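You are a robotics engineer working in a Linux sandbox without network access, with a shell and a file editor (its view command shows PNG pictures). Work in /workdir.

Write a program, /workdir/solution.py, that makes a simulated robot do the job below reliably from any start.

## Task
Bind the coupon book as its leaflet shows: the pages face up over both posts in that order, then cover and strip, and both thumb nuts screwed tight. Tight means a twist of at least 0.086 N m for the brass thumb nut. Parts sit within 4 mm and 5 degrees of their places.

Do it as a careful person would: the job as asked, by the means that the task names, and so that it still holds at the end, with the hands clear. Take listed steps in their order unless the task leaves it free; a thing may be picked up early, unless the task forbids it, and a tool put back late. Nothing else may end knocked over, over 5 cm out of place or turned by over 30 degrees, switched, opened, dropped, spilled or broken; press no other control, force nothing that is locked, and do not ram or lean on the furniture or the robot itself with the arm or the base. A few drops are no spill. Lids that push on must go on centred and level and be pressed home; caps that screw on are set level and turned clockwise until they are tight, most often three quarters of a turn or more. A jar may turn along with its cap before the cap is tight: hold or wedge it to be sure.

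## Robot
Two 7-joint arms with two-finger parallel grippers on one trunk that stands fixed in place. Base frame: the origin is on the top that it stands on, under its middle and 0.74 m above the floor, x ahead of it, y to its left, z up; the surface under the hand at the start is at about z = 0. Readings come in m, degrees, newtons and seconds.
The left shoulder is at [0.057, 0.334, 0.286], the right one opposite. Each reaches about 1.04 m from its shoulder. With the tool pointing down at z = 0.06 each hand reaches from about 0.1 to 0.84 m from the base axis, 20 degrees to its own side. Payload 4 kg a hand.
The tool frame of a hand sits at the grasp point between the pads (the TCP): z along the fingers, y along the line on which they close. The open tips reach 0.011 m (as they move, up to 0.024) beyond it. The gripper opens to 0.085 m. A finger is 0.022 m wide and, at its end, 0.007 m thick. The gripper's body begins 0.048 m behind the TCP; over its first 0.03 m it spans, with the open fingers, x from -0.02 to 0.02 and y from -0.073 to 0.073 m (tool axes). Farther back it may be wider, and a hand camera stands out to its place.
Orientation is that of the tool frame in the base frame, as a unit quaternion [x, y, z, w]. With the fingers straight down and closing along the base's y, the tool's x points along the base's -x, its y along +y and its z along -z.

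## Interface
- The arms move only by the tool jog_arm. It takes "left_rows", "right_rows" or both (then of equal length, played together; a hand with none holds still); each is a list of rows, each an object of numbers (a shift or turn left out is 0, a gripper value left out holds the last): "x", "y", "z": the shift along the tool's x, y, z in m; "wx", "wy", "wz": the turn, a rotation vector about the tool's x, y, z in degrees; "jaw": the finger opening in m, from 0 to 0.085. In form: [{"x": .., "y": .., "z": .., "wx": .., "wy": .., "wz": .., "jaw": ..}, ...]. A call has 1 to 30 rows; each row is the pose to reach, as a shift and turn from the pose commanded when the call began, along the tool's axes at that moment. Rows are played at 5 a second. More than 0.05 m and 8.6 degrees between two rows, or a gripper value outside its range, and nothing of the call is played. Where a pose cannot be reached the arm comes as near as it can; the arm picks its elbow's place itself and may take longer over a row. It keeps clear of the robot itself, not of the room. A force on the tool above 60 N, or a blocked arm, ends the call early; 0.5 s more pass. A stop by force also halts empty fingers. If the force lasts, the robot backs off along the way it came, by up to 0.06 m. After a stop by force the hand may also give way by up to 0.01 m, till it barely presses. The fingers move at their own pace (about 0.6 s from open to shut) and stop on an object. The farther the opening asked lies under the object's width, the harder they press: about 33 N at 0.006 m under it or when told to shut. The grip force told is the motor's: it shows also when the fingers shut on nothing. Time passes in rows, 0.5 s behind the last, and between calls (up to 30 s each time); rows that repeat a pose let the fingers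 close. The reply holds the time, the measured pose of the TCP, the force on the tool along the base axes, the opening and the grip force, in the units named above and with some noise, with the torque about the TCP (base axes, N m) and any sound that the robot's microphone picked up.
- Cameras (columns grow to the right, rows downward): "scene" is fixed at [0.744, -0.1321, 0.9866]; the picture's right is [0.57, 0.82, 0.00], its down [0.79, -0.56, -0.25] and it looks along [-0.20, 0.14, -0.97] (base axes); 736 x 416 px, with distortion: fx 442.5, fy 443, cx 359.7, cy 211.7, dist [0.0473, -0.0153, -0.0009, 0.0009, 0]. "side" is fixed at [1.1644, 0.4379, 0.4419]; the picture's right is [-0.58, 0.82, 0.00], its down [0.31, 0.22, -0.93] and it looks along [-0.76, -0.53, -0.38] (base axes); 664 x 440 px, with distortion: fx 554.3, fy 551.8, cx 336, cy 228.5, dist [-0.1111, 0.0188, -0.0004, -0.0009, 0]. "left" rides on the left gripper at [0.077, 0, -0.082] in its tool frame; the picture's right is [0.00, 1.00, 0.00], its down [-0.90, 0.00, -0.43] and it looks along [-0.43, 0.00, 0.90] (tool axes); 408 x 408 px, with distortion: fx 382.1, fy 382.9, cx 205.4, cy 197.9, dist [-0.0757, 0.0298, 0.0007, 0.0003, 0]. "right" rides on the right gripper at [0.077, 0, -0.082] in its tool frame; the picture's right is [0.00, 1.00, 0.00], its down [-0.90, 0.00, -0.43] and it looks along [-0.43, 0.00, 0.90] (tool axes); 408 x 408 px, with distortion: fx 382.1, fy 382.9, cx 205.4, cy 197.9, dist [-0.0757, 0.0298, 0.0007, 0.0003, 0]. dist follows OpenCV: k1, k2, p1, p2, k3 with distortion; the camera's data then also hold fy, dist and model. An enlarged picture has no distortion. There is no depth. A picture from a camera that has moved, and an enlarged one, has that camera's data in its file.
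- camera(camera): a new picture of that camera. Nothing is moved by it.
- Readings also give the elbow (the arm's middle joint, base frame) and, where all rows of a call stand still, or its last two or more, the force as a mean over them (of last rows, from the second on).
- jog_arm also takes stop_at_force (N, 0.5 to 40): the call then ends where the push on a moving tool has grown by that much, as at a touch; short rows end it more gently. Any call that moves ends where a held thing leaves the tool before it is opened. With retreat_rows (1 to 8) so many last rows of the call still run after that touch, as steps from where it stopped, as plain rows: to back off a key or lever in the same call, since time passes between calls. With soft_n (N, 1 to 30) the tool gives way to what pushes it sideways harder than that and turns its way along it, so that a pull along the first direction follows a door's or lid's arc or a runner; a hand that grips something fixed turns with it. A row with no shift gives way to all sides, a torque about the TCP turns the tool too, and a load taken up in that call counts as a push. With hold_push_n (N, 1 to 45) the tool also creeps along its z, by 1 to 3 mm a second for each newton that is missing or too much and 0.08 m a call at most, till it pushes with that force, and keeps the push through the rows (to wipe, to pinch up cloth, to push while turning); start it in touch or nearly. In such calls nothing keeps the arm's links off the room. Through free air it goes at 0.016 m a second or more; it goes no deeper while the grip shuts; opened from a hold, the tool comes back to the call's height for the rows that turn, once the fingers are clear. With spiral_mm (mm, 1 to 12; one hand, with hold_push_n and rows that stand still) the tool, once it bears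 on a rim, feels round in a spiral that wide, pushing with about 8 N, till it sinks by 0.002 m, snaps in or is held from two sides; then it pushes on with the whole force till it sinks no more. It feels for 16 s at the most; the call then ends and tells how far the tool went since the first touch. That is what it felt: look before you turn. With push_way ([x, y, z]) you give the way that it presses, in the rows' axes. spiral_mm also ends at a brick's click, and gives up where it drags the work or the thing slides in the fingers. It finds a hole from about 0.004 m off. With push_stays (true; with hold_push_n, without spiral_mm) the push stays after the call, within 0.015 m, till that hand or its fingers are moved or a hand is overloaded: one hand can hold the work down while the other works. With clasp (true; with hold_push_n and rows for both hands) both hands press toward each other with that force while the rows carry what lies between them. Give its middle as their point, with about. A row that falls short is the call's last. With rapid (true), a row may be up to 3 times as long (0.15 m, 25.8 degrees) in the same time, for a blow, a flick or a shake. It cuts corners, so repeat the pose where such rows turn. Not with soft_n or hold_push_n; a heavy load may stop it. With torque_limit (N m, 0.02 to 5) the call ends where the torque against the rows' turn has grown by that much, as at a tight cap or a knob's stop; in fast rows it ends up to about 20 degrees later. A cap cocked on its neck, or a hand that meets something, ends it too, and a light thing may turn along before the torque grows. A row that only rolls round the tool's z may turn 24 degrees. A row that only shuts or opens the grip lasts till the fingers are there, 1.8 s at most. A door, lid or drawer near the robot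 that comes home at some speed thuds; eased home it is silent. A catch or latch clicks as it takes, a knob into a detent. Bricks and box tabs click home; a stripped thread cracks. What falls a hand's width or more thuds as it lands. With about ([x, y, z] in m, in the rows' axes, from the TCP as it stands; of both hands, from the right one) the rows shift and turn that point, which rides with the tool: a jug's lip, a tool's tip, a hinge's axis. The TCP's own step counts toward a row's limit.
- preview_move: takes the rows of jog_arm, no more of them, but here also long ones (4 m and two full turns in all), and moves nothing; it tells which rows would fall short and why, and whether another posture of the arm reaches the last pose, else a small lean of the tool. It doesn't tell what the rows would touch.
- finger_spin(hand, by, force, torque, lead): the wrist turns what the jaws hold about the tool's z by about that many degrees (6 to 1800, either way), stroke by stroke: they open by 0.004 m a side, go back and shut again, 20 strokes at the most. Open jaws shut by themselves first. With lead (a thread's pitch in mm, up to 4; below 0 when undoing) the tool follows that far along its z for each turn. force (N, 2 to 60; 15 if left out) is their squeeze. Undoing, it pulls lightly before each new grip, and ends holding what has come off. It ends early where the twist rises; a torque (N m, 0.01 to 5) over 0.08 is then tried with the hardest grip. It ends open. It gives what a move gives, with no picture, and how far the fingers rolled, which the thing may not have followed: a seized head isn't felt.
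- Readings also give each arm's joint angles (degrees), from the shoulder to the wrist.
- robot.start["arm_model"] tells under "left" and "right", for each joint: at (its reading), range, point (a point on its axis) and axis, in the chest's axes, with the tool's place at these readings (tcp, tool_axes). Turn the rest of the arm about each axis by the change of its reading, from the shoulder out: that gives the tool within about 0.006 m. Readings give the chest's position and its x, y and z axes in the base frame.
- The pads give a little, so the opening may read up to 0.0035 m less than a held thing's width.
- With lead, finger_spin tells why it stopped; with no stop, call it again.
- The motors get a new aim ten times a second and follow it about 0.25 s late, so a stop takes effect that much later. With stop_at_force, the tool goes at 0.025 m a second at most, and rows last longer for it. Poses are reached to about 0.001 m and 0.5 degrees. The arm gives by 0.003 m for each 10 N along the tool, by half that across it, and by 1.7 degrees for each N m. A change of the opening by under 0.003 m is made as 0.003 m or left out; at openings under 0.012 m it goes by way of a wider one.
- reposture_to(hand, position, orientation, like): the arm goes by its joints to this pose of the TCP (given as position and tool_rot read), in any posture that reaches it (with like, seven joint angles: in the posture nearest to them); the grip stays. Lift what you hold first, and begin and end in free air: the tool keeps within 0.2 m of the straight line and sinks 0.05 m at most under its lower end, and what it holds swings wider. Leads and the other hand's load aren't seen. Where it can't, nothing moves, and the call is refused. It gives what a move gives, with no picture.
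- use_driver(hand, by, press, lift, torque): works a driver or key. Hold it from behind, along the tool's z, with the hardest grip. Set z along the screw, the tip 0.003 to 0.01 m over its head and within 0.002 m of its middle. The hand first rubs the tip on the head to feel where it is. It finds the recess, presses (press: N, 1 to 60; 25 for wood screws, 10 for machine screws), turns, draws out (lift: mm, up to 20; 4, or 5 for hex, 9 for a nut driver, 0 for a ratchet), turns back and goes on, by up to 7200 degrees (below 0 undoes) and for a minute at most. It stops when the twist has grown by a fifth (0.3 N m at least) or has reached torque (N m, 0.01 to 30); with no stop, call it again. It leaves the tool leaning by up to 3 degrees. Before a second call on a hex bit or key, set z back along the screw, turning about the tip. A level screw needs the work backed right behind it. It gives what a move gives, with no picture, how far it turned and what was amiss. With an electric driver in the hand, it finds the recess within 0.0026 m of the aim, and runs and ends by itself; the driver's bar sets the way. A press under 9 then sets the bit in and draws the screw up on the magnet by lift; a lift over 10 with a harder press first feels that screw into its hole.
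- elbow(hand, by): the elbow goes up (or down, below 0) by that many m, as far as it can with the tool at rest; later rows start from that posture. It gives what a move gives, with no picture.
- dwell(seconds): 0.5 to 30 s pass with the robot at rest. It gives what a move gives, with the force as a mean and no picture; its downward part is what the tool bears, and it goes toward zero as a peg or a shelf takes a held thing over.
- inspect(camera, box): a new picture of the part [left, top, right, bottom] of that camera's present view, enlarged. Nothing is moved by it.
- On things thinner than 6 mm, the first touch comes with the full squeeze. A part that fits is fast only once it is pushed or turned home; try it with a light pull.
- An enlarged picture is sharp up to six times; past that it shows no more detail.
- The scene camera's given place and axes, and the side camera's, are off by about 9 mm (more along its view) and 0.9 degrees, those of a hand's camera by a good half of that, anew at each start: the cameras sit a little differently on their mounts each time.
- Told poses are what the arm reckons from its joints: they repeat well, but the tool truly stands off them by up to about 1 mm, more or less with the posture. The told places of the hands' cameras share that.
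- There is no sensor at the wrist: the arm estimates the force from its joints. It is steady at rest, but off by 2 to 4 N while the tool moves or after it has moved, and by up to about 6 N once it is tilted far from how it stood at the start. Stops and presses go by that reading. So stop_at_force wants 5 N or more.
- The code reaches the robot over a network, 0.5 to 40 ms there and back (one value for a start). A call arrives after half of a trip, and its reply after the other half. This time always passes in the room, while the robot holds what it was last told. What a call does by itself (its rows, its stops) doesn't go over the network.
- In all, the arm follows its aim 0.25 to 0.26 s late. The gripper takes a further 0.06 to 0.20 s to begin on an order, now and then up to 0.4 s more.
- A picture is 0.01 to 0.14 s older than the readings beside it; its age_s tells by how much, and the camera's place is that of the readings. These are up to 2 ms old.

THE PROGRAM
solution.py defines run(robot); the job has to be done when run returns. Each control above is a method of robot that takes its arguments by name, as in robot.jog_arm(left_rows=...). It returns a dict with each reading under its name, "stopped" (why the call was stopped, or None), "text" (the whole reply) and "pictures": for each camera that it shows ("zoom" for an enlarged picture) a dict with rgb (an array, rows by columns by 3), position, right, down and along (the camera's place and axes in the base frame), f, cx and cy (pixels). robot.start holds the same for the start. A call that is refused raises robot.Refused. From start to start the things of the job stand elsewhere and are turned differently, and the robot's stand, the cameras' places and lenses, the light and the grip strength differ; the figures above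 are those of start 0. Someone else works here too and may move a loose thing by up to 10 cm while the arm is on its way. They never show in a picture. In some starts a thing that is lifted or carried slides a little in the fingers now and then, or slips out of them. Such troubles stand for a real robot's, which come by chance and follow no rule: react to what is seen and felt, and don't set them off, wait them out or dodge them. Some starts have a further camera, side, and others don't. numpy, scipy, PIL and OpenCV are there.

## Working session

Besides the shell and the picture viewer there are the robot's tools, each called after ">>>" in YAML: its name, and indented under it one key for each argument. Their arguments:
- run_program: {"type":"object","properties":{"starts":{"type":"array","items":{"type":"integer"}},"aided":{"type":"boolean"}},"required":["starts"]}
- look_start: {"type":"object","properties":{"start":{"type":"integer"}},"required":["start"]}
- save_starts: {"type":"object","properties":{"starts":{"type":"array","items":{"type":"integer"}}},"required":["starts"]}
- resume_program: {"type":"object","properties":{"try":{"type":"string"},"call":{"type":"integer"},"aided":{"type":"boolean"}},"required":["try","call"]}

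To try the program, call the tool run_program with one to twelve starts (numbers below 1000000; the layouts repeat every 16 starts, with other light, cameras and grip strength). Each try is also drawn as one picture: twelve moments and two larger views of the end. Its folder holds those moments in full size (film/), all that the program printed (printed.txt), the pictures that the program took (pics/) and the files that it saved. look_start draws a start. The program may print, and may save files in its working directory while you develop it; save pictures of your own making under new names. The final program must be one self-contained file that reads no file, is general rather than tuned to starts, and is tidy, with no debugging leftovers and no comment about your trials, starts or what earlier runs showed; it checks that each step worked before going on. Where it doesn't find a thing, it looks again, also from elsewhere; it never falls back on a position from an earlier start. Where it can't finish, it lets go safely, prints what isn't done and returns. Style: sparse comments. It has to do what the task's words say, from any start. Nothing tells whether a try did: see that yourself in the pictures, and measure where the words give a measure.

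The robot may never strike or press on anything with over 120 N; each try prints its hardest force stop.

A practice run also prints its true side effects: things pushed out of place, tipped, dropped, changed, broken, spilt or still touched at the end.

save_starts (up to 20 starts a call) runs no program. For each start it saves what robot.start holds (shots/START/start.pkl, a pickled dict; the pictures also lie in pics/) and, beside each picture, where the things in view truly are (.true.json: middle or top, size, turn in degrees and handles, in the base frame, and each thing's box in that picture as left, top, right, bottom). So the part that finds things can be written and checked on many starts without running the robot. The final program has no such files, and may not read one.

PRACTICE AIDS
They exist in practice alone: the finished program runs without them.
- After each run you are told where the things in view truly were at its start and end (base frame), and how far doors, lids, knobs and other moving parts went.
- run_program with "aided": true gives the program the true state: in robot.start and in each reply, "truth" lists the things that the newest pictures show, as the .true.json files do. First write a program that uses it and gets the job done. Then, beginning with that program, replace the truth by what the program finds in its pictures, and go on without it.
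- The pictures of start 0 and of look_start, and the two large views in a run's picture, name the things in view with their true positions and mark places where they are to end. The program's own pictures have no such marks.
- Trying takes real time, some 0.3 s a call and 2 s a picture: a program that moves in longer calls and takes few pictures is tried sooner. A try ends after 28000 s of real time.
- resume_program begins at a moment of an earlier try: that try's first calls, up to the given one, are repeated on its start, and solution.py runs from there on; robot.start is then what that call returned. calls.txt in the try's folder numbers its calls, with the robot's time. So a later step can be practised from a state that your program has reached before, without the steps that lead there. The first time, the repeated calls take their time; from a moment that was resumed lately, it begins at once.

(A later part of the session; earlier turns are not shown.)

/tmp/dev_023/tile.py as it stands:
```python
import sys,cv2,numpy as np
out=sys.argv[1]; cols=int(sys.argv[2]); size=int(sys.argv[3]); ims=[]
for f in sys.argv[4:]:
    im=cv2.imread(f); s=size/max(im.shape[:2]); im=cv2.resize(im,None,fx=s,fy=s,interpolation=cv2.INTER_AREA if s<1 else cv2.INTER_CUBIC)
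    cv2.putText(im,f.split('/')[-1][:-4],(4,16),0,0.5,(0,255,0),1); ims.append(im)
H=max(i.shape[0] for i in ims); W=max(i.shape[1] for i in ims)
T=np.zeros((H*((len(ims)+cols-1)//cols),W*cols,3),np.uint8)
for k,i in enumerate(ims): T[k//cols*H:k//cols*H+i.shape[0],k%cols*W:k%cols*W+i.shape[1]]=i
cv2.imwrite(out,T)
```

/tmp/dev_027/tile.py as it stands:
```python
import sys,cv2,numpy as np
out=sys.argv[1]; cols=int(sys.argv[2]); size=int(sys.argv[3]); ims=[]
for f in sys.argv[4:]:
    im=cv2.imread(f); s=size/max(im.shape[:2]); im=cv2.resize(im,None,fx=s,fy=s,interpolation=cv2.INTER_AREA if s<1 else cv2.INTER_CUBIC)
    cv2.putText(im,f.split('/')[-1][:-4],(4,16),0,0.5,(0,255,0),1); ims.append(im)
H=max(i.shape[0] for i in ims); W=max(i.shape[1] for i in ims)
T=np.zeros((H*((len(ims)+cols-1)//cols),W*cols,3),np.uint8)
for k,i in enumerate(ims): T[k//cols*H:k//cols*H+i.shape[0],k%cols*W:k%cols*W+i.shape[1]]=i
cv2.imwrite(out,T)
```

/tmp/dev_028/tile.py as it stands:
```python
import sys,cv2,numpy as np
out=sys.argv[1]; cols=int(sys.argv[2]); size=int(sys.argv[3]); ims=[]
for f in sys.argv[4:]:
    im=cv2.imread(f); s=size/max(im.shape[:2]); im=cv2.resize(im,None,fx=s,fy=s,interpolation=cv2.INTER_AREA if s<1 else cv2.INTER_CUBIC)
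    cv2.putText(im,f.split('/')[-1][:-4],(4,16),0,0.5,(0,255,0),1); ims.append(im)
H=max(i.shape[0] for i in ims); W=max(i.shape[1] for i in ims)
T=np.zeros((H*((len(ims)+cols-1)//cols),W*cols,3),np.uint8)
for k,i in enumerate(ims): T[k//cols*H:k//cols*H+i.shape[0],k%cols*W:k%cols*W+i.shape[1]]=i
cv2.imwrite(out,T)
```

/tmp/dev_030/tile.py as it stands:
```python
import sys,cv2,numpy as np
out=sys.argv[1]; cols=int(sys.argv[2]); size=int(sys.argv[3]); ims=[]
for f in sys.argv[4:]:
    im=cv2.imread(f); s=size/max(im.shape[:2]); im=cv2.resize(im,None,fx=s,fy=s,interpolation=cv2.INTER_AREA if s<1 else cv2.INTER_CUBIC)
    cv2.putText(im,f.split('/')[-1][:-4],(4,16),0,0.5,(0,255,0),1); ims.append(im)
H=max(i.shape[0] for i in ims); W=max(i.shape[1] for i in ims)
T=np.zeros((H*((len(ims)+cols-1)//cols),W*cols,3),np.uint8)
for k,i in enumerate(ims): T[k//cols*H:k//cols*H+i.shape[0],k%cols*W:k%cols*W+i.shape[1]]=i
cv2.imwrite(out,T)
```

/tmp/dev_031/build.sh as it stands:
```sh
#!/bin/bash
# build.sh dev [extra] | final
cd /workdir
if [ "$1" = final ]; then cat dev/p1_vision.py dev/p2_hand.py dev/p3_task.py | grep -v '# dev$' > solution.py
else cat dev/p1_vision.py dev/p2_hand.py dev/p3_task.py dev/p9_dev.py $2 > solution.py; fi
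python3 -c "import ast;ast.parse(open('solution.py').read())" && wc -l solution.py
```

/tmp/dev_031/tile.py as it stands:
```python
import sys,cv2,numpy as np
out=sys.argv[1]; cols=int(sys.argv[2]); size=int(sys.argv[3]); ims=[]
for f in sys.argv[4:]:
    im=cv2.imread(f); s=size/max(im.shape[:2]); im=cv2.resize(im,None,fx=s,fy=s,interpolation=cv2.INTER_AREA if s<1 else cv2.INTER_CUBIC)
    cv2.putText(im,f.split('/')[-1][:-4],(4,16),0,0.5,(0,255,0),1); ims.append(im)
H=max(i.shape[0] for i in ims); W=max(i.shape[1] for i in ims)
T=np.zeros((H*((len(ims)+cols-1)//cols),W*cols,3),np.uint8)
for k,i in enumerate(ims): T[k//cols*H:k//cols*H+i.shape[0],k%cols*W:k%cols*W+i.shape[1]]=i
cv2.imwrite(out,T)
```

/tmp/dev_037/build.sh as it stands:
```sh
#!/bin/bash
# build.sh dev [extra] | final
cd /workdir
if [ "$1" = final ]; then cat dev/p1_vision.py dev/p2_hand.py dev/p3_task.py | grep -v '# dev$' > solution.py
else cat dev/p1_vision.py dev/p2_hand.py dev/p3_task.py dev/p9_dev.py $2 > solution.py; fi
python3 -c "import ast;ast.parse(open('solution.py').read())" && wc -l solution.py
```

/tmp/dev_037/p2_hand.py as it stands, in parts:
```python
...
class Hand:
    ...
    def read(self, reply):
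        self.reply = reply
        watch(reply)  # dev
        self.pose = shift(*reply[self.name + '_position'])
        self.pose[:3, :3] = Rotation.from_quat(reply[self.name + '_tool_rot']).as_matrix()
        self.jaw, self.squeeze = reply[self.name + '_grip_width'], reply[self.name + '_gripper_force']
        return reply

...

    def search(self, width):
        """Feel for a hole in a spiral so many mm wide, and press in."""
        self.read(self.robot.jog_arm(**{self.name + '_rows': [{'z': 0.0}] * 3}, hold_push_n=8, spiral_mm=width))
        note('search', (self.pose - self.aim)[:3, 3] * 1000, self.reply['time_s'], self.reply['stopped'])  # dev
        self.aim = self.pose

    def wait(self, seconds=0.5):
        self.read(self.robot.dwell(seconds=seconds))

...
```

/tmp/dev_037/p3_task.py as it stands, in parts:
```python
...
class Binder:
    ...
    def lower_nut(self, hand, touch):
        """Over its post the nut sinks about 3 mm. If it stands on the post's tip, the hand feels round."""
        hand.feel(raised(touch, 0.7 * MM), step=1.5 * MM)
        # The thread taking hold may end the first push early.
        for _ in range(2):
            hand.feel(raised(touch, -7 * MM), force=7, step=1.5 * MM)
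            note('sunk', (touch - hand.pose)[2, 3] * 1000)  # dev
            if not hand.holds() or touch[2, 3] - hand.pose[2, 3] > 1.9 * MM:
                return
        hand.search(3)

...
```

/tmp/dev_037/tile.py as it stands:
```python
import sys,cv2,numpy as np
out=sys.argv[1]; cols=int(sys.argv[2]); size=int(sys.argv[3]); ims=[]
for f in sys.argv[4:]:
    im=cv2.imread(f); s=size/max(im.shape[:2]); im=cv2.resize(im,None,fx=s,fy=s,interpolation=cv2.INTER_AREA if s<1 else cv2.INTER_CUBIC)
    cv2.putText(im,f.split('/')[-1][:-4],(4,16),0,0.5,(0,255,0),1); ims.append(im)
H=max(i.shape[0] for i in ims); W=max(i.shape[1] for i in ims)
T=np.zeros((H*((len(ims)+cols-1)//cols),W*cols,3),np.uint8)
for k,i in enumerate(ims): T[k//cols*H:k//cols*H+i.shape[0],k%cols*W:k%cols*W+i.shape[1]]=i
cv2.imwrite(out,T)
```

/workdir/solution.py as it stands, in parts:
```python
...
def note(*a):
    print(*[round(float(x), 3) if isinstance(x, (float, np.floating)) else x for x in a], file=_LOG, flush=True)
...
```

```bash
cd /workdir; for s in 2001 2003 2009 2011; do echo == $s; grep -E "TEST|^held|^grasp|WATCH" runs/040_start$s/log.txt | cut -c1-220; done; cat runs/040_start2001/printed.txt
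```

```text
== 2001
grasp nut [583.41  -2.86  37.65] 135.0 0.0 room 9.79 roll 12.384 of 168 (0.015, 0.0, None)
held nut [ 0.02 -0.5  21.61] [  3.31   2.8  136.29] 0.899 (0, 0, 0) was [ 0.04  0.   21.61]
TEST tip feel [-0.82  1.31 -2.78] [2.1, -1.2, 1.0] 347.9 stopped in row 9 (left hand): the force on the tool changed by as much as was asked; the commanded pose now lies on the row's line, as far along as the tool got
TEST tip feel [-1.22  1.01 -3.08] [2.5, -1.9, 1.6] 349.7 stopped in row 6 (left hand): the force on the tool changed by as much as was asked; the commanded pose now lies on the row's line, as far along as the tool got
TEST tip press [-1.12  1.01 -3.18] [3.5, -1.4, 7.2] 351.9 None
TEST tip search2 [-1.02  0.91 -7.88] [1.9, 2.2, 7.0] 368.6 None
grasp nut [225.44 -16.22  40.  ] -44.012 0.0 room 12.147 roll 73.914 of 15 (0.015, 5.0, 0)
== 2003
grasp nut [556.54 164.86  36.41] 150.0 0.0 room 8.55 roll 11.294 of 168 (0.015, 0.0, None)
held nut [-1.01 -0.24 21.45] [  0.81  -2.97 149.25] 0.929 (0, 0, 0) was [ 0.7   0.   21.45]
TEST tip feel [-1.23 -0.37 -4.14] [3.5, 3.8, 0.2] 141.7 stopped in row 9 (left hand): the force on the tool changed by as much as was asked; the commanded pose now lies on the row's line, as far along as the tool got
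TEST tip feel [-2.03 -0.57 -4.14] [2.2, 2.9, 0.2] 143.5 stopped in row 6 (left hand): the force on the tool changed by as much as was asked; the commanded pose now lies on the row's line, as far along as the tool got
TEST tip press [-0.83 -0.67 -4.84] [1.4, 3.3, 9.2] 145.6 None
TEST tip search2 [-1.03 -0.37 -5.74] [3.1, 1.6, 6.7] 162.3 None
grasp nut [622.35  34.78  37.24] 135.0 0.0 room 9.382 roll 17.109 of 168 (0.015, 0.0, None)
held nut [-0.11 -0.42 21.82] [  1.99  -0.46 135.43] 0.93 (0, 0, 0) was [-0.23  0.   21.82]
TEST post short [ 0.56 -0.33 -0.85] [1.8, 1.5, 2.4] 280.6 None
TEST post press [ 0.46 -0.53 -3.35] [1.8, 3.4, 6.5] 282.7 None
TEST post press again [ 0.46 -0.53 -3.35] [1.7, 3.3, 6.6] 284.8 None
TEST post search3 [-0.24  1.97 -3.15] [2.5, 2.2, 0.1] 294.7 stopped in row 3 (left hand): it sank and bears again, or is held from two sides; the commanded pose is now the measured one
== 2009
grasp nut [531.79  54.07  37.26] 135.0 0.0 room 6.712 roll 14.477 of 168 (0.015, 0.0, None)
held nut [ 0.21 -0.08 21.59] [  1.74  -3.73 135.3 ] 0.981 (0, 0, 0) was [ 0.31  0.   21.59]
TEST tip feel [-0.71  0.38 -3.8 ] [0.4, 0.6, 2.4] 145.3 stopped in row 9 (left hand): the force on the tool changed by as much as was asked; the commanded pose now lies on the row's line, as far along as the tool got
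TEST tip feel [-1.91  0.18 -3.4 ] [0.3, 1.1, 2.9] 146.9 stopped in row 5 (left hand): the force on the tool changed by as much as was asked; the commanded pose now lies on the row's line, as far along as the tool got
TEST tip press [-1.01  0.18 -3.9 ] [0.9, 0.8, 6.5] 149.0 None
TEST tip search2 [ -0.81   0.18 -10.8 ] [-0.1, 1.8, 9.1] 165.7 None
grasp nut [572.76 108.    37.46] 135.0 0.0 room 9.604 roll 21.338 of 168 (0.015, 0.0, None)
held nut [-0.25 -0.2  22.  ] [  2.1   -2.68 138.23] 0.968 (0, 0, 0) was [ 0.15  0.   22.  ]
TEST post short [ 0.33 -0.23 -1.69] [1.6, 2.0, 0.7] 217.5 None
TEST post press [ 0.43 -0.13 -4.29] [0.7, 1.8, 7.9] 219.6 None
TEST post press again [ 0.33 -0.13 -4.29] [0.7, 1.8, 8.0] 221.7 None
TEST post search3 [  2.63   8.57 -13.99] [-1.0, 2.2, 0.8] 233.2 stopped in row 3 (left hand): it sank and bears again, or is held from two sides; the commanded pose is now the measured one
== 2011
grasp nut [525.31  35.22  37.14] 135.0 0.0 room 8.88 roll 12.462 of 168 (0.015, 0.0, None)
held nut [-0.98 -0.26 21.32] [ -0.6   -1.28 134.55] 0.883 (0, 0, 0) was [-0.24  0.   21.32]
TEST tip feel [-1.34 -2.04 -0.4 ] [-1.7, 1.0, 1.5] 141.8 stopped in row 6 (left hand): the force on the tool changed by as much as was asked; the commanded pose now lies on the row's line, as far along as the tool got
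TEST tip feel [-0.64 -1.84 -0.5 ] [-1.9, 1.0, -0.1] 143.6 stopped in row 6 (left hand): the force on the tool changed by as much as was asked; the commanded pose now lies on the row's line, as far along as the tool got
TEST tip press [-0.84 -1.14 -4.  ] [-0.9, 3.4, 8.3] 145.7 None
TEST tip search2 [-1.04 -1.24 -5.8 ] [-1.7, 3.2, 8.8] 162.4 None
grasp nut [494.12  50.78  37.28] 45.0 0.0 room 6.84 roll 102.06 of 168 (0.015, 0.0, None)
held nut [ 0.01 -0.42 21.78] [-0.95 -1.73 41.94] 0.943 (0, 0, 0) was [-0.19  0.   21.78]
TEST post short [ 0.07 -0.39 -0.97] [-0.7, -0.2, 0.3] 223.0 None
TEST post press [ 0.07 -0.89 -3.37] [-3.2, 2.2, 9.0] 225.1 None
TEST post press again [-0.03 -0.99 -3.27] [-2.8, 1.9, 7.1] 227.2 None
TEST post search3 [-0.73 -2.09 -6.77] [-1.2, 3.0, 7.9] 243.9 None
```

```bash
cd /workdir; python3 - <<'E'
import re
p='dev/p2_hand.py'; s=open(p).read()
old=s[s.index("    def search(self, width):"):s.index("    def wait(self")]
new='''    def press(self):
        """Push steadily along the tool."""
        self.read(self.robot.jog_arm(**{self.name + '_rows': [{'z': 0.0}] * 8}, hold_push_n=8))
        note('press', (self.pose - self.aim)[:3, 3] * 1000, self.reply['time_s'], self.reply['stopped'])  # dev
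        self.aim = self.pose

'''
open(p,'w').write(s.replace(old,new))
p='dev/p3_task.py'; s=open(p).read()
old='''"""Over its post the nut sinks about 3 mm. If it stands on the post's tip, the hand feels round."""'''
assert old in s and s.count('hand.search(3)')==1
s=s.replace(old,'''"""Over its post the nut sinks about 3 mm. It is only pushed straight, or it could drag the book from its jig."""''').replace('hand.search(3)','hand.press()')
open(p,'w').write(s)
E
dev/build.sh final; python3 /tmp/unused.py; diff /tmp/final_038.py solution.py; grep -n -E "note\(|keep_picture|# dev|TEST|search" solution.py; cp solution.py /tmp/final_041.py
```

```text
1582 solution.py
203 edges {'eye', 'pixel'}
268 edges {'pixel'}
attrs never read set()
long []
['open']
602,604c602,604
<     def search(self, width):
<         """Feel for a hole in a spiral so many mm wide, and press in."""
<         self.read(self.robot.jog_arm(**{self.name + '_rows': [{'z': 0.0}] * 3}, hold_push_n=8, spiral_mm=width))
---
>     def press(self):
>         """Push steadily along the tool."""
>         self.read(self.robot.jog_arm(**{self.name + '_rows': [{'z': 0.0}] * 8}, hold_push_n=8))
1403c1403
<         """Over its post the nut sinks about 3 mm. If it stands on the post's tip, the hand feels round."""
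---
>         """Over its post the nut sinks about 3 mm. It is only pushed straight, or it could drag the book from its jig."""
1410c1410
<         hand.search(3)
---
>         hand.press()
```

>>> run_program:
  starts: [940015,950004,960026,970007]

```text
start 940015: the program ran to its end; ended at 1171 s after 497 calls; force stops 0; side effects: none; picture: runs/041_start940015/film.png
truly, at the start (base frame, m): purple coupon page middle [0.389, 0.225, 0.019], turned 88.0 degrees; blue coupon page middle [0.555, -0.12, 0.019], turned 93.0 degrees; teal coupon page middle [0.556, 0.32, 0.019], turned 92.0 degrees; green coupon page middle [0.388, -0.025, 0.019], turned 87.0 degrees; yellow coupon page middle [0.556, 0.225, 0.019], turned 87.0 degrees; orange coupon page middle [0.388, -0.12, 0.019], turned 92.0 degrees; red coupon page middle [0.389, 0.32, 0.019], turned 93.0 degrees; cream heart cover middle [0.552, -0.025, 0.02], turned 92.0 degrees; walnut binding strip middle [0.657, 0.073, 0.008], turned -85.0 degrees; brass thumb nut middle [0.656, -0.011, 0.007], turned 86.0 degrees; brass thumb nut middle [0.57, 0.168, 0.015], turned -98.0 degrees
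truly, at the end (base frame, m): purple coupon page middle [0.444, 0.1, 0.013], turned 90.0 degrees; blue coupon page middle [0.444, 0.101, 0.015], turned 90.0 degrees; teal coupon page middle [0.444, 0.1, 0.017], turned 90.0 degrees; green coupon page middle [0.444, 0.1, 0.019], turned 90.0 degrees; yellow coupon page middle [0.444, 0.1, 0.021], turned 90.0 degrees; orange coupon page middle [0.444, 0.1, 0.023], turned 90.0 degrees; red coupon page middle [0.444, 0.1, 0.025], turned 90.0 degrees; cream heart cover middle [0.44, 0.1, 0.027], turned 90.0 degrees; walnut binding strip middle [0.38, 0.1, 0.033], turned 90.0 degrees; brass thumb nut middle [0.381, 0.081, 0.043], turned -178.0 degrees; brass thumb nut middle [0.38, 0.119, 0.043], turned -82.0 degrees

start 950004: the program ran to its end; ended at 1325 s after 561 calls; force stops 0; side effects: none; picture: runs/041_start950004/film.png
truly, at the start (base frame, m): purple coupon page middle [0.328, 0.01, 0.019], turned 133.0 degrees; blue coupon page middle [0.69, -0.116, 0.019], turned 138.0 degrees; teal coupon page middle [0.379, 0.195, 0.019], turned 137.0 degrees; green coupon page middle [0.505, -0.167, 0.019], turned 132.0 degrees; yellow coupon page middle [0.446, 0.128, 0.019], turned 132.0 degrees; orange coupon page middle [0.572, -0.234, 0.019], turned 137.0 degrees; red coupon page middle [0.26, 0.077, 0.019], turned 138.0 degrees; cream heart cover middle [0.62, -0.051, 0.02], turned 137.0 degrees; walnut binding strip middle [0.566, 0.033, 0.013], turned 59.0 degrees; brass thumb nut middle [0.553, 0.099, 0.015], turned -169.0 degrees; brass thumb nut middle [0.695, 0.011, 0.006], turned 146.0 degrees; coupon book back middle [0.453, -0.042, 0.027], turned 135.0 degrees; coupon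 book leaflet middle [0.241, -0.183, 0.133], turned 135.0 degrees; coupon book board middle [0.474, -0.021, 0.009], turned 135.0 degrees
truly, at the end (base frame, m): purple coupon page middle [0.452, -0.041, 0.014], turned 135.0 degrees; blue coupon page middle [0.452, -0.041, 0.016], turned 135.0 degrees; teal coupon page middle [0.452, -0.041, 0.018], turned 135.0 degrees; green coupon page middle [0.453, -0.042, 0.02], turned 135.0 degrees; yellow coupon page middle [0.453, -0.041, 0.022], turned 135.0 degrees; orange coupon page middle [0.453, -0.041, 0.024], turned 135.0 degrees; red coupon page middle [0.453, -0.041, 0.026], turned 135.0 degrees; cream heart cover middle [0.451, -0.044, 0.029], turned 135.0 degrees; walnut binding strip middle [0.408, -0.086, 0.035], turned 135.0 degrees; brass thumb nut middle [0.395, -0.072, 0.045], turned -98.0 degrees; brass thumb nut middle [0.422, -0.099, 0.045], turned 79.0 degrees; sleeved sticker pack middle [0.195, -0.767, 0.162], turned 135.0 degrees; coupon book leaflet middle [0.241, -0.183, 0.133], turned 135.0 degrees; sleeved sticker pack middle [0.279, -0.852, 0.162], turned 135.0 degrees

start 960026: the program ran to its end; ended at 1089 s after 447 calls; force stops 0; side effects: none; picture: runs/041_start960026/film.png
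truly, at the start (base frame, m): purple coupon page middle [0.504, 0.167, 0.019], turned 43.0 degrees; blue coupon page middle [0.379, -0.195, 0.019], turned 48.0 degrees; teal coupon page middle [0.69, 0.116, 0.019], turned 47.0 degrees; green coupon page middle [0.328, -0.01, 0.019], turned 42.0 degrees; yellow coupon page middle [0.622, 0.049, 0.019], turned 42.0 degrees; orange coupon page middle [0.261, -0.077, 0.019], turned 47.0 degrees; red coupon page middle [0.572, 0.235, 0.019], turned 48.0 degrees; cream heart cover middle [0.443, -0.125, 0.02], turned 47.0 degrees; walnut binding strip middle [0.549, -0.141, 0.013], turned 153.0 degrees; brass thumb nut middle [0.602, -0.035, 0.015], turned -38.0 degrees; brass thumb nut middle [0.606, -0.102, 0.007], turned 42.0 degrees; coupon book leaflet middle [0.222, 0.25, 0.133], turned 45.0 degrees; coupon book back middle [0.453, 0.042, 0.027], turned 45.0 degrees; coupon book board middle [0.474, 0.021, 0.009], turned 45.0 degrees
truly, at the end (base frame, m): purple coupon page middle [0.456, 0.039, 0.013], turned 45.0 degrees; blue coupon page middle [0.456, 0.04, 0.015], turned 45.0 degrees; teal coupon page middle [0.456, 0.041, 0.017], turned 45.0 degrees; green coupon page middle [0.456, 0.04, 0.019], turned 45.0 degrees; yellow coupon page middle [0.456, 0.04, 0.021], turned 45.0 degrees; orange coupon page middle [0.456, 0.04, 0.023], turned 45.0 degrees; red coupon page middle [0.455, 0.04, 0.025], turned 45.0 degrees; cream heart cover middle [0.453, 0.043, 0.027], turned 45.0 degrees; walnut binding strip middle [0.41, 0.085, 0.033], turned 45.0 degrees; brass thumb nut middle [0.424, 0.098, 0.043], turned -156.0 degrees; brass thumb nut middle [0.397, 0.072, 0.043], turned -76.0 degrees; coupon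 book leaflet middle [0.222, 0.25, 0.133], turned 45.0 degrees

start 970007: the program ran to its end; ended at 1050 s after 433 calls; force stops 0; side effects: none; picture: runs/041_start970007/film.png
truly, at the start (base frame, m): purple coupon page middle [0.328, 0.01, 0.019], turned 133.0 degrees; blue coupon page middle [0.69, -0.116, 0.019], turned 138.0 degrees; teal coupon page middle [0.379, 0.195, 0.019], turned 137.0 degrees; green coupon page middle [0.505, -0.167, 0.019], turned 132.0 degrees; yellow coupon page middle [0.446, 0.128, 0.019], turned 132.0 degrees; orange coupon page middle [0.572, -0.234, 0.019], turned 137.0 degrees; red coupon page middle [0.26, 0.077, 0.019], turned 138.0 degrees; cream heart cover middle [0.62, -0.051, 0.02], turned 137.0 degrees; walnut binding strip middle [0.527, 0.085, 0.013], turned 83.0 degrees; brass thumb nut middle [0.762, -0.119, 0.015], turned -37.0 degrees; brass thumb nut middle [0.573, -0.019, 0.015], turned 95.0 degrees; coupon book leaflet middle [0.26, -0.226, 0.133], turned 133.0 degrees; coupon book back middle [0.453, -0.042, 0.027], turned 135.0 degrees; coupon book board middle [0.474, -0.021, 0.009], turned 135.0 degrees
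truly, at the end (base frame, m): purple coupon page middle [0.455, -0.038, 0.013], turned 135.0 degrees; blue coupon page middle [0.456, -0.039, 0.015], turned 135.0 degrees; teal coupon page middle [0.455, -0.038, 0.017], turned 135.0 degrees; green coupon page middle [0.455, -0.039, 0.019], turned 135.0 degrees; yellow coupon page middle [0.454, -0.038, 0.021], turned 136.0 degrees; orange coupon page middle [0.455, -0.039, 0.023], turned 136.0 degrees; red coupon page middle [0.455, -0.039, 0.025], turned 135.0 degrees; cream heart cover middle [0.452, -0.041, 0.027], turned 135.0 degrees; walnut binding strip middle [0.41, -0.084, 0.033], turned 135.0 degrees; brass thumb nut middle [0.424, -0.097, 0.043], turned -47.0 degrees; brass thumb nut middle [0.397, -0.07, 0.043], turned 80.0 degrees; coupon book leaflet middle [0.26, -0.226, 0.133], turned 133.0 degrees
```

```bash
cd /workdir; cat runs/041_*/printed.txt; python3 dev/tile.py /tmp/seq.png 10 185 $(ls runs/041_start950004/pics/*.png | tail -n 60)
```

```text
(no output)
```

View /tmp/seq.png

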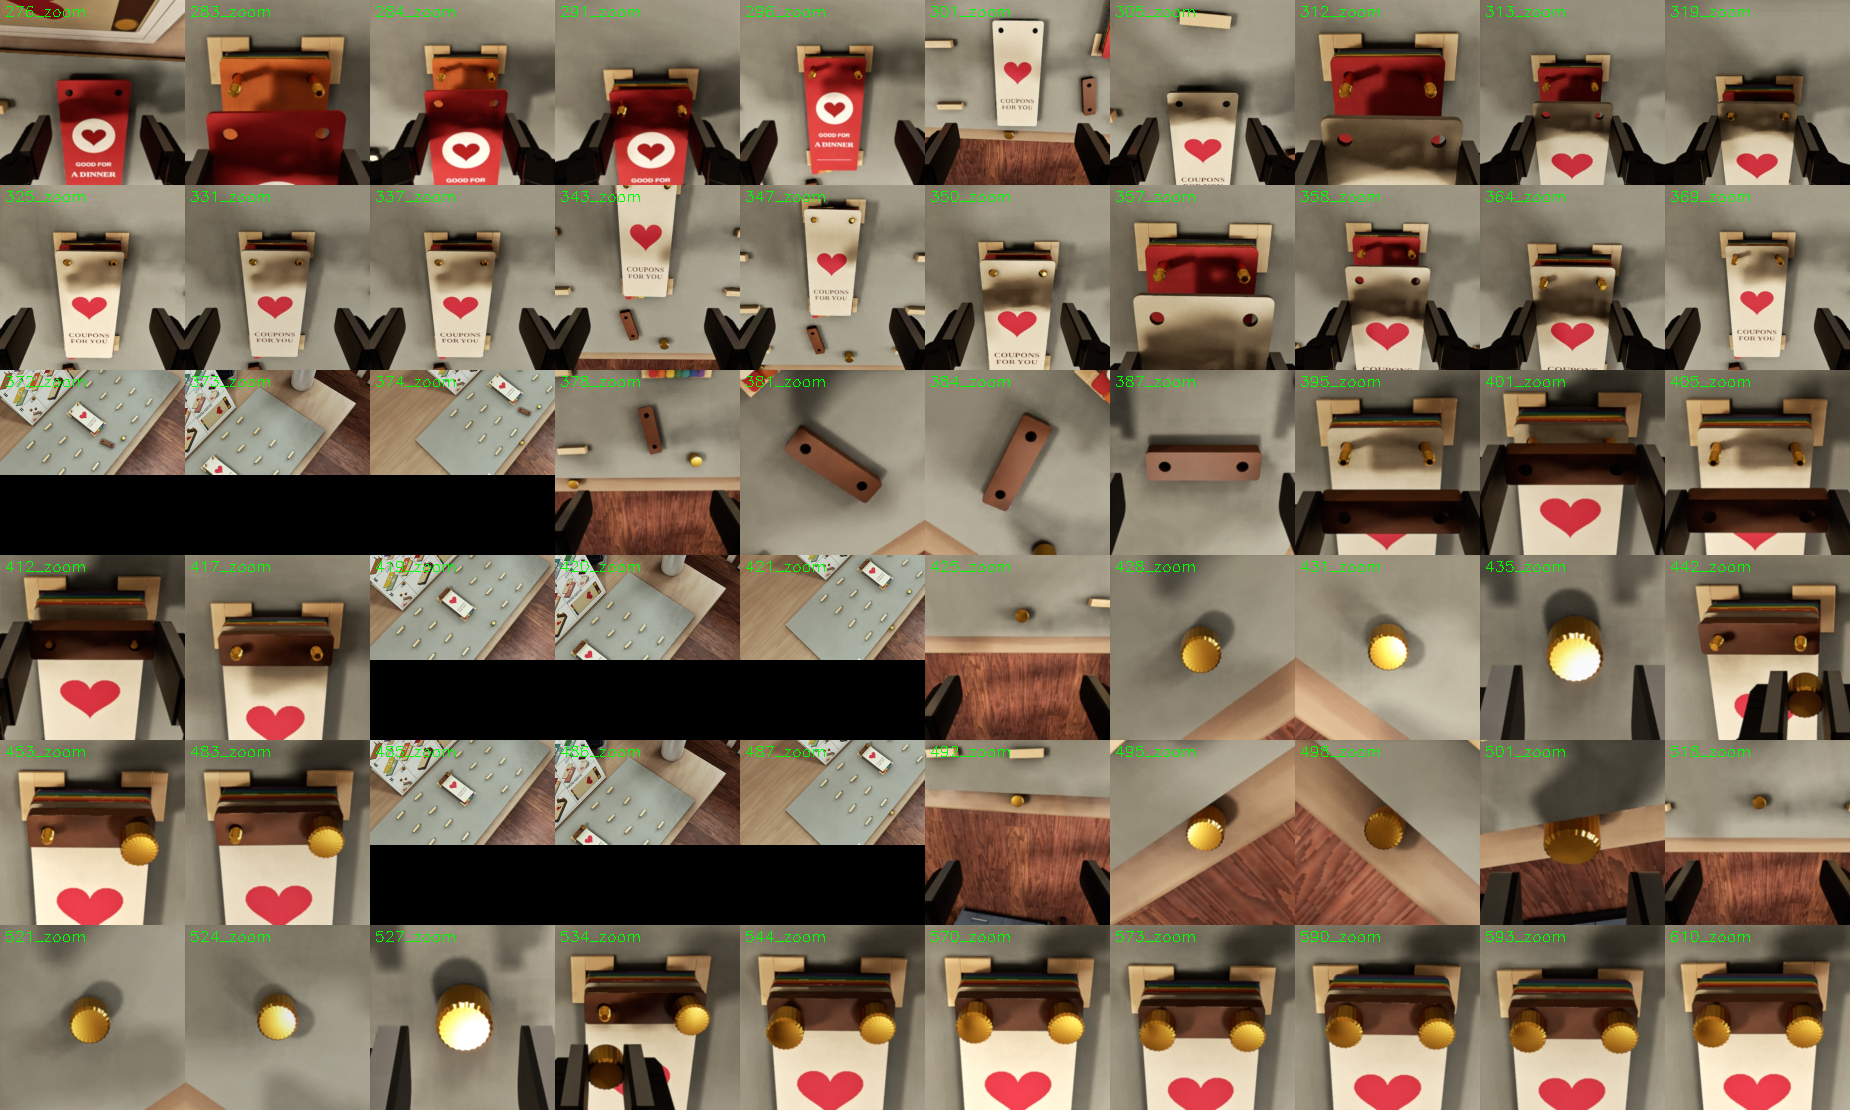

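```bash
cd /workdir; cmp solution.py runs/041_start970007/solution.py && echo same; for s in 041_start940015 041_start960026 041_start970007 039_start880005 039_start890007 039_start910012 039_start920013 039_start930015; do python3 dev/tile.py /tmp/seq_$s.png 20 90 $(ls runs/$s/pics/*.png | tail -n +16); done; python3 - <<'E'
import cv2,numpy as np
def st(names,out):
    ims=[cv2.imread(f'/tmp/seq_{n}.png') for n in names]
    cv2.imwrite(out,np.vstack([np.vstack([i,np.full((8,i.shape[1],3),255,np.uint8)]) for i in ims]))
st(['041_start940015','041_start960026','041_start970007'],'/tmp/a.png'); st(['039_start880005','039_start890007','039_start920013'],'/tmp/b.png'); st(['039_start910012','039_start930015'],'/tmp/c.png')
E
```

```text
same
```

View /tmp/a.png

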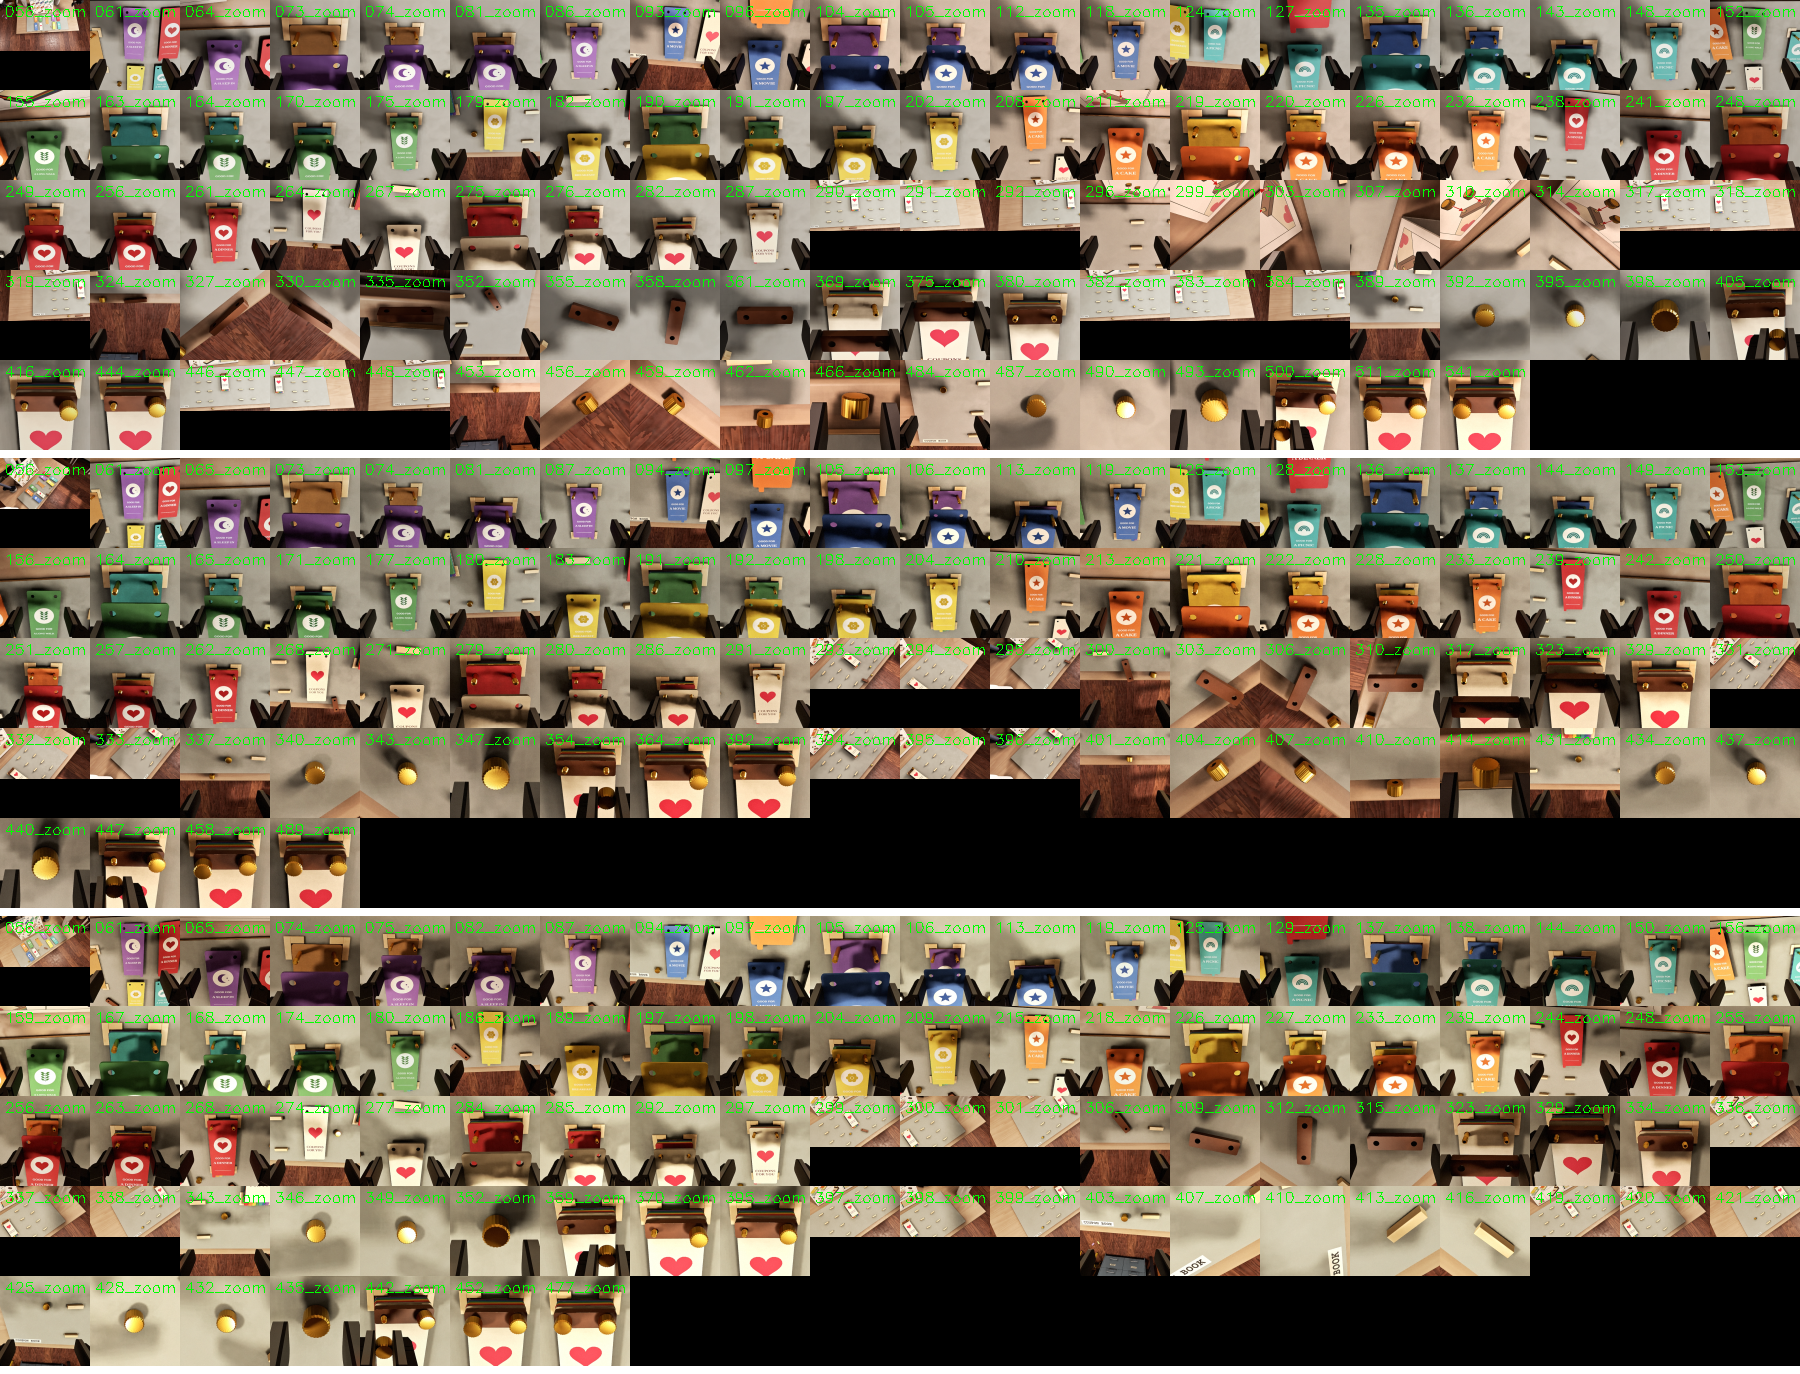

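View /tmp/b.png

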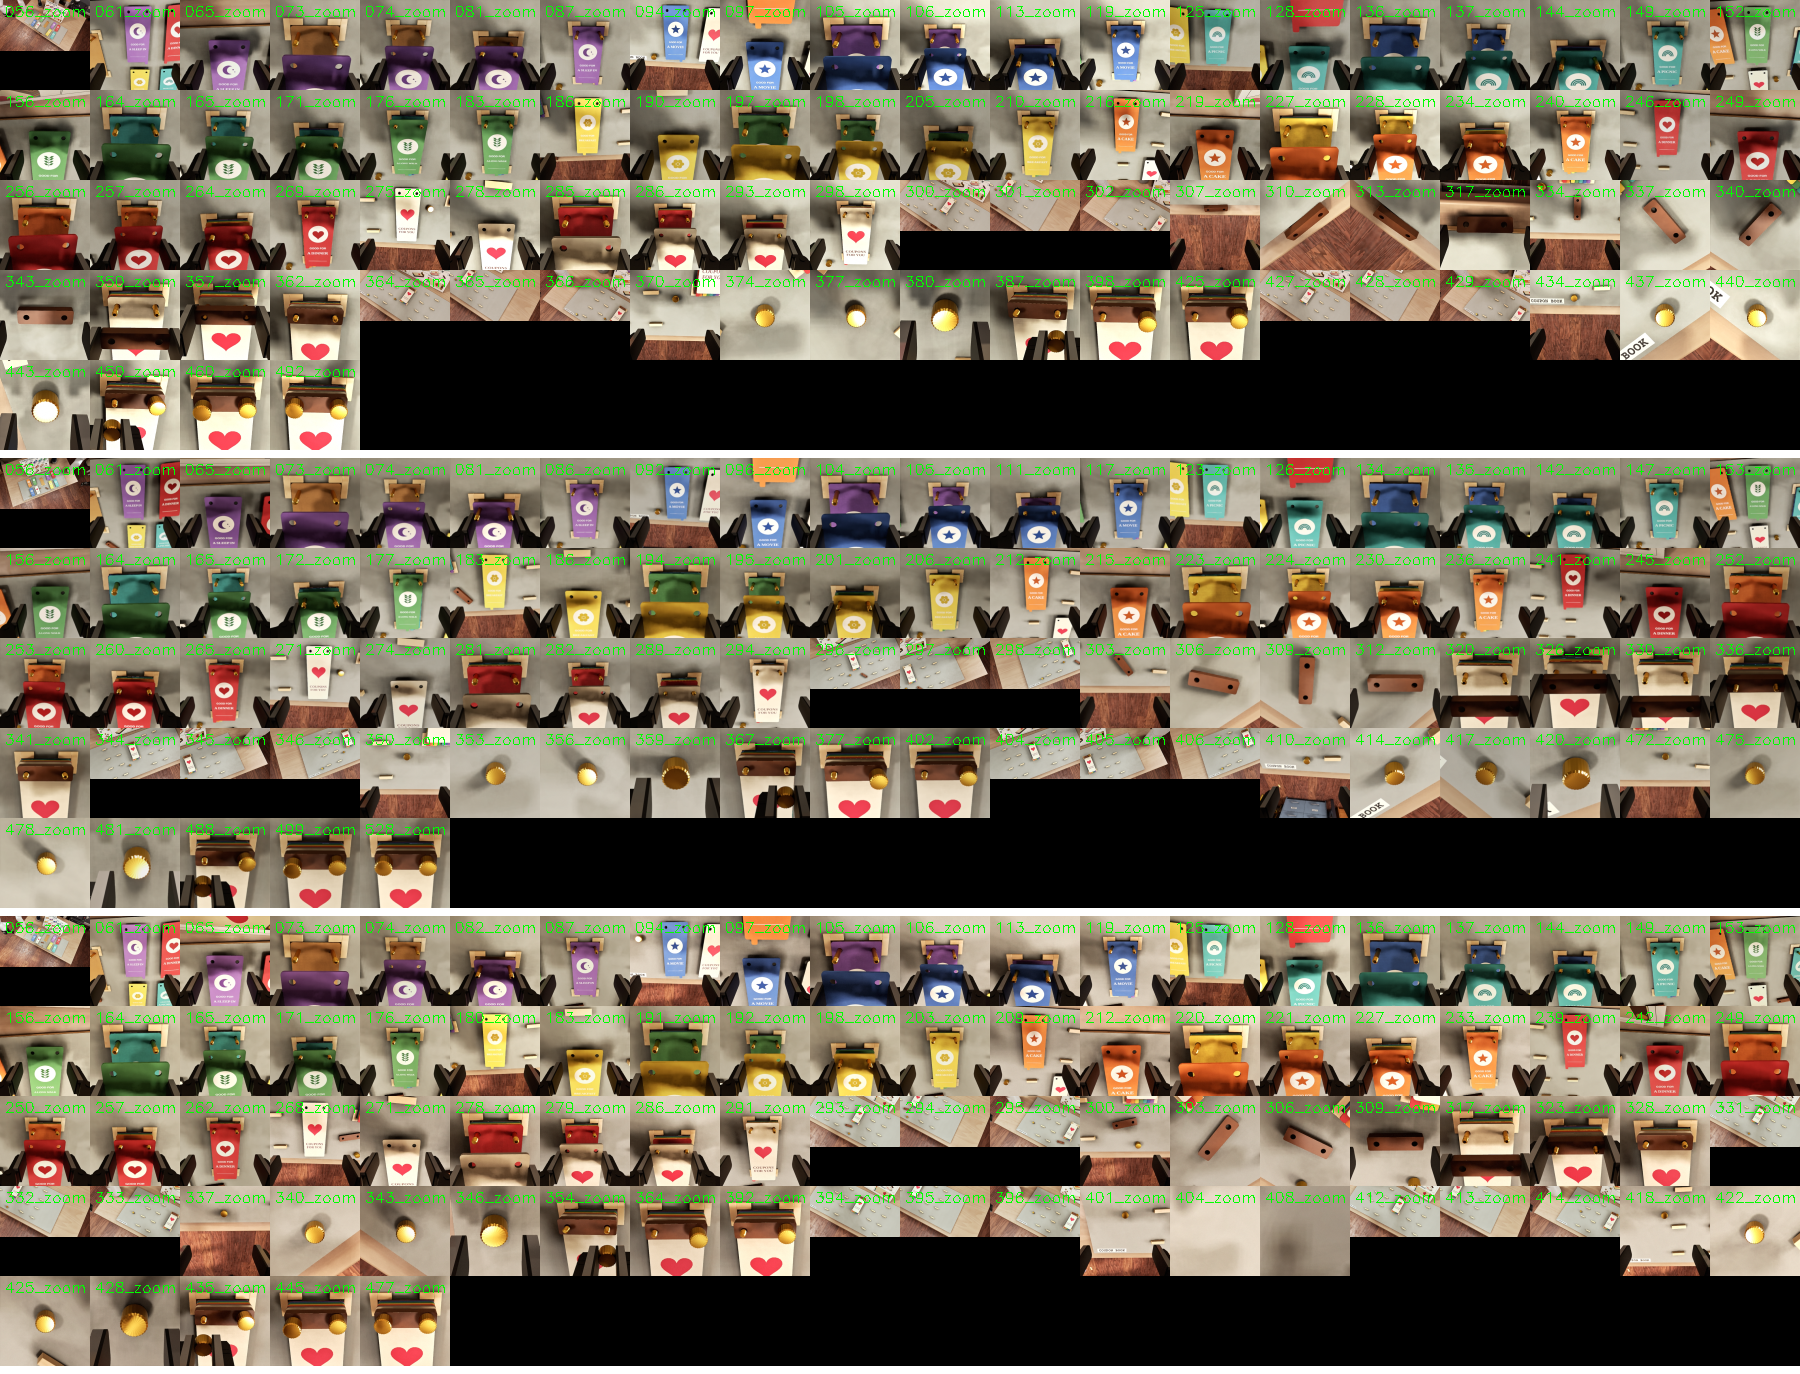

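View /tmp/c.png

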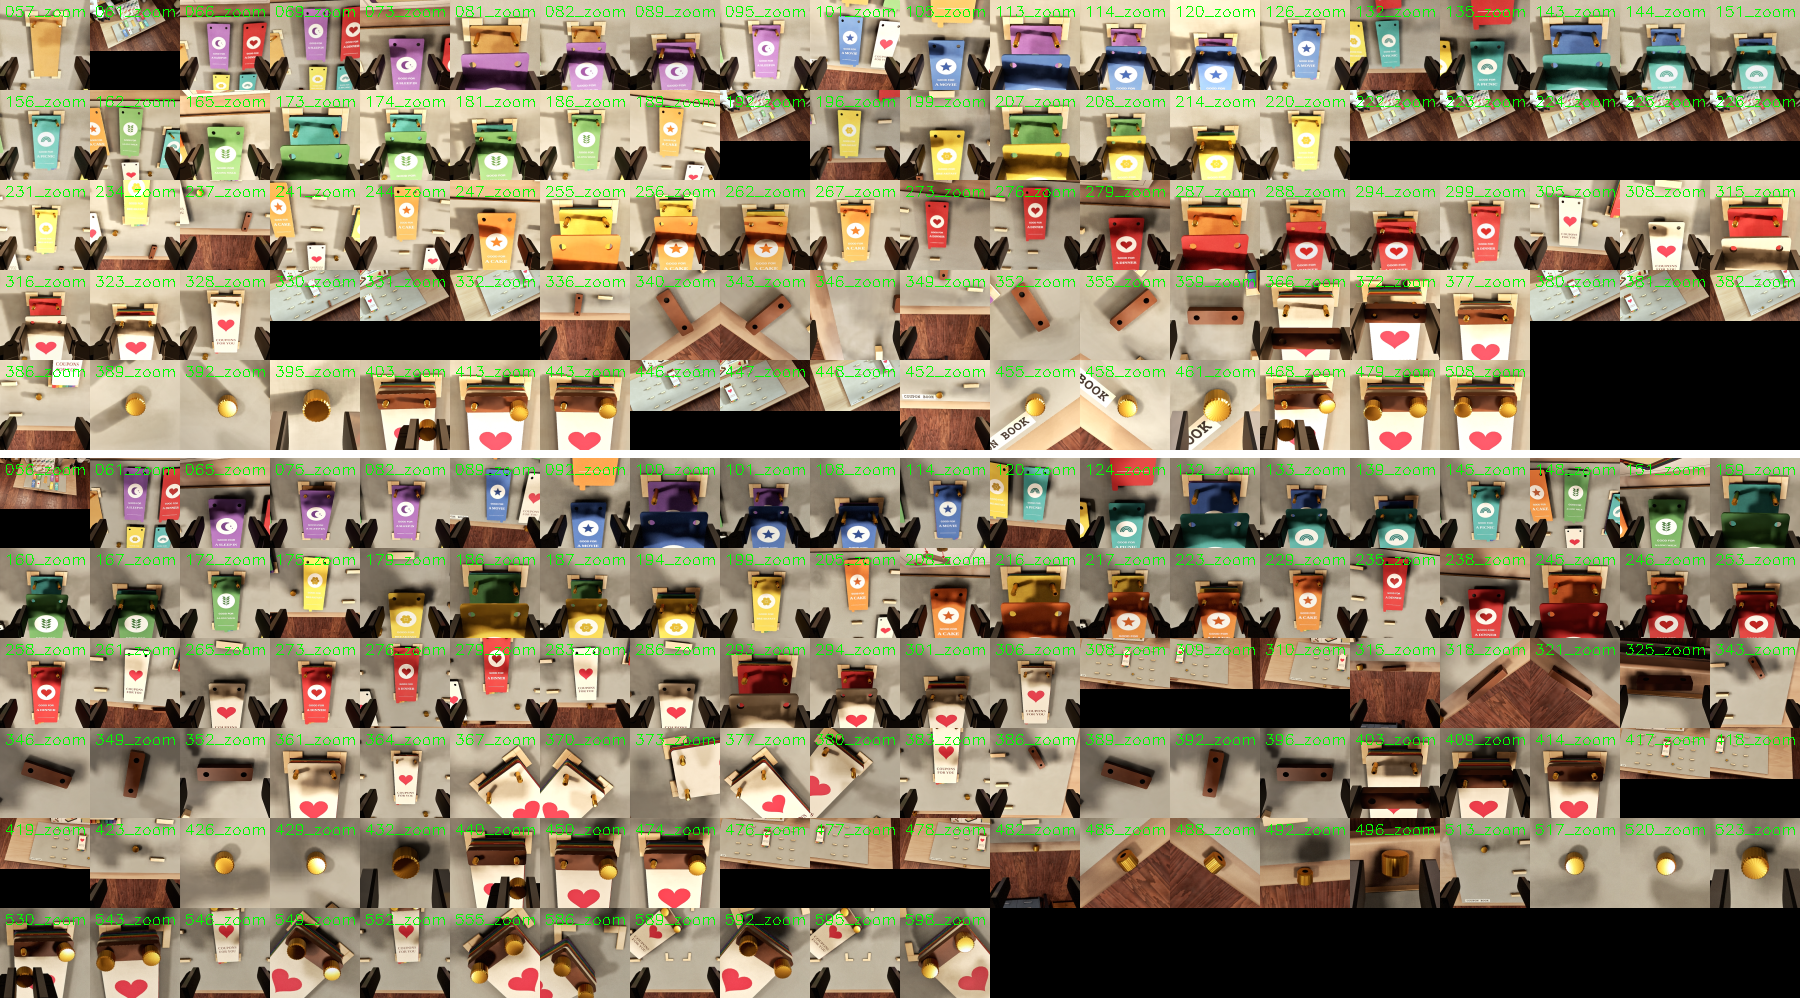

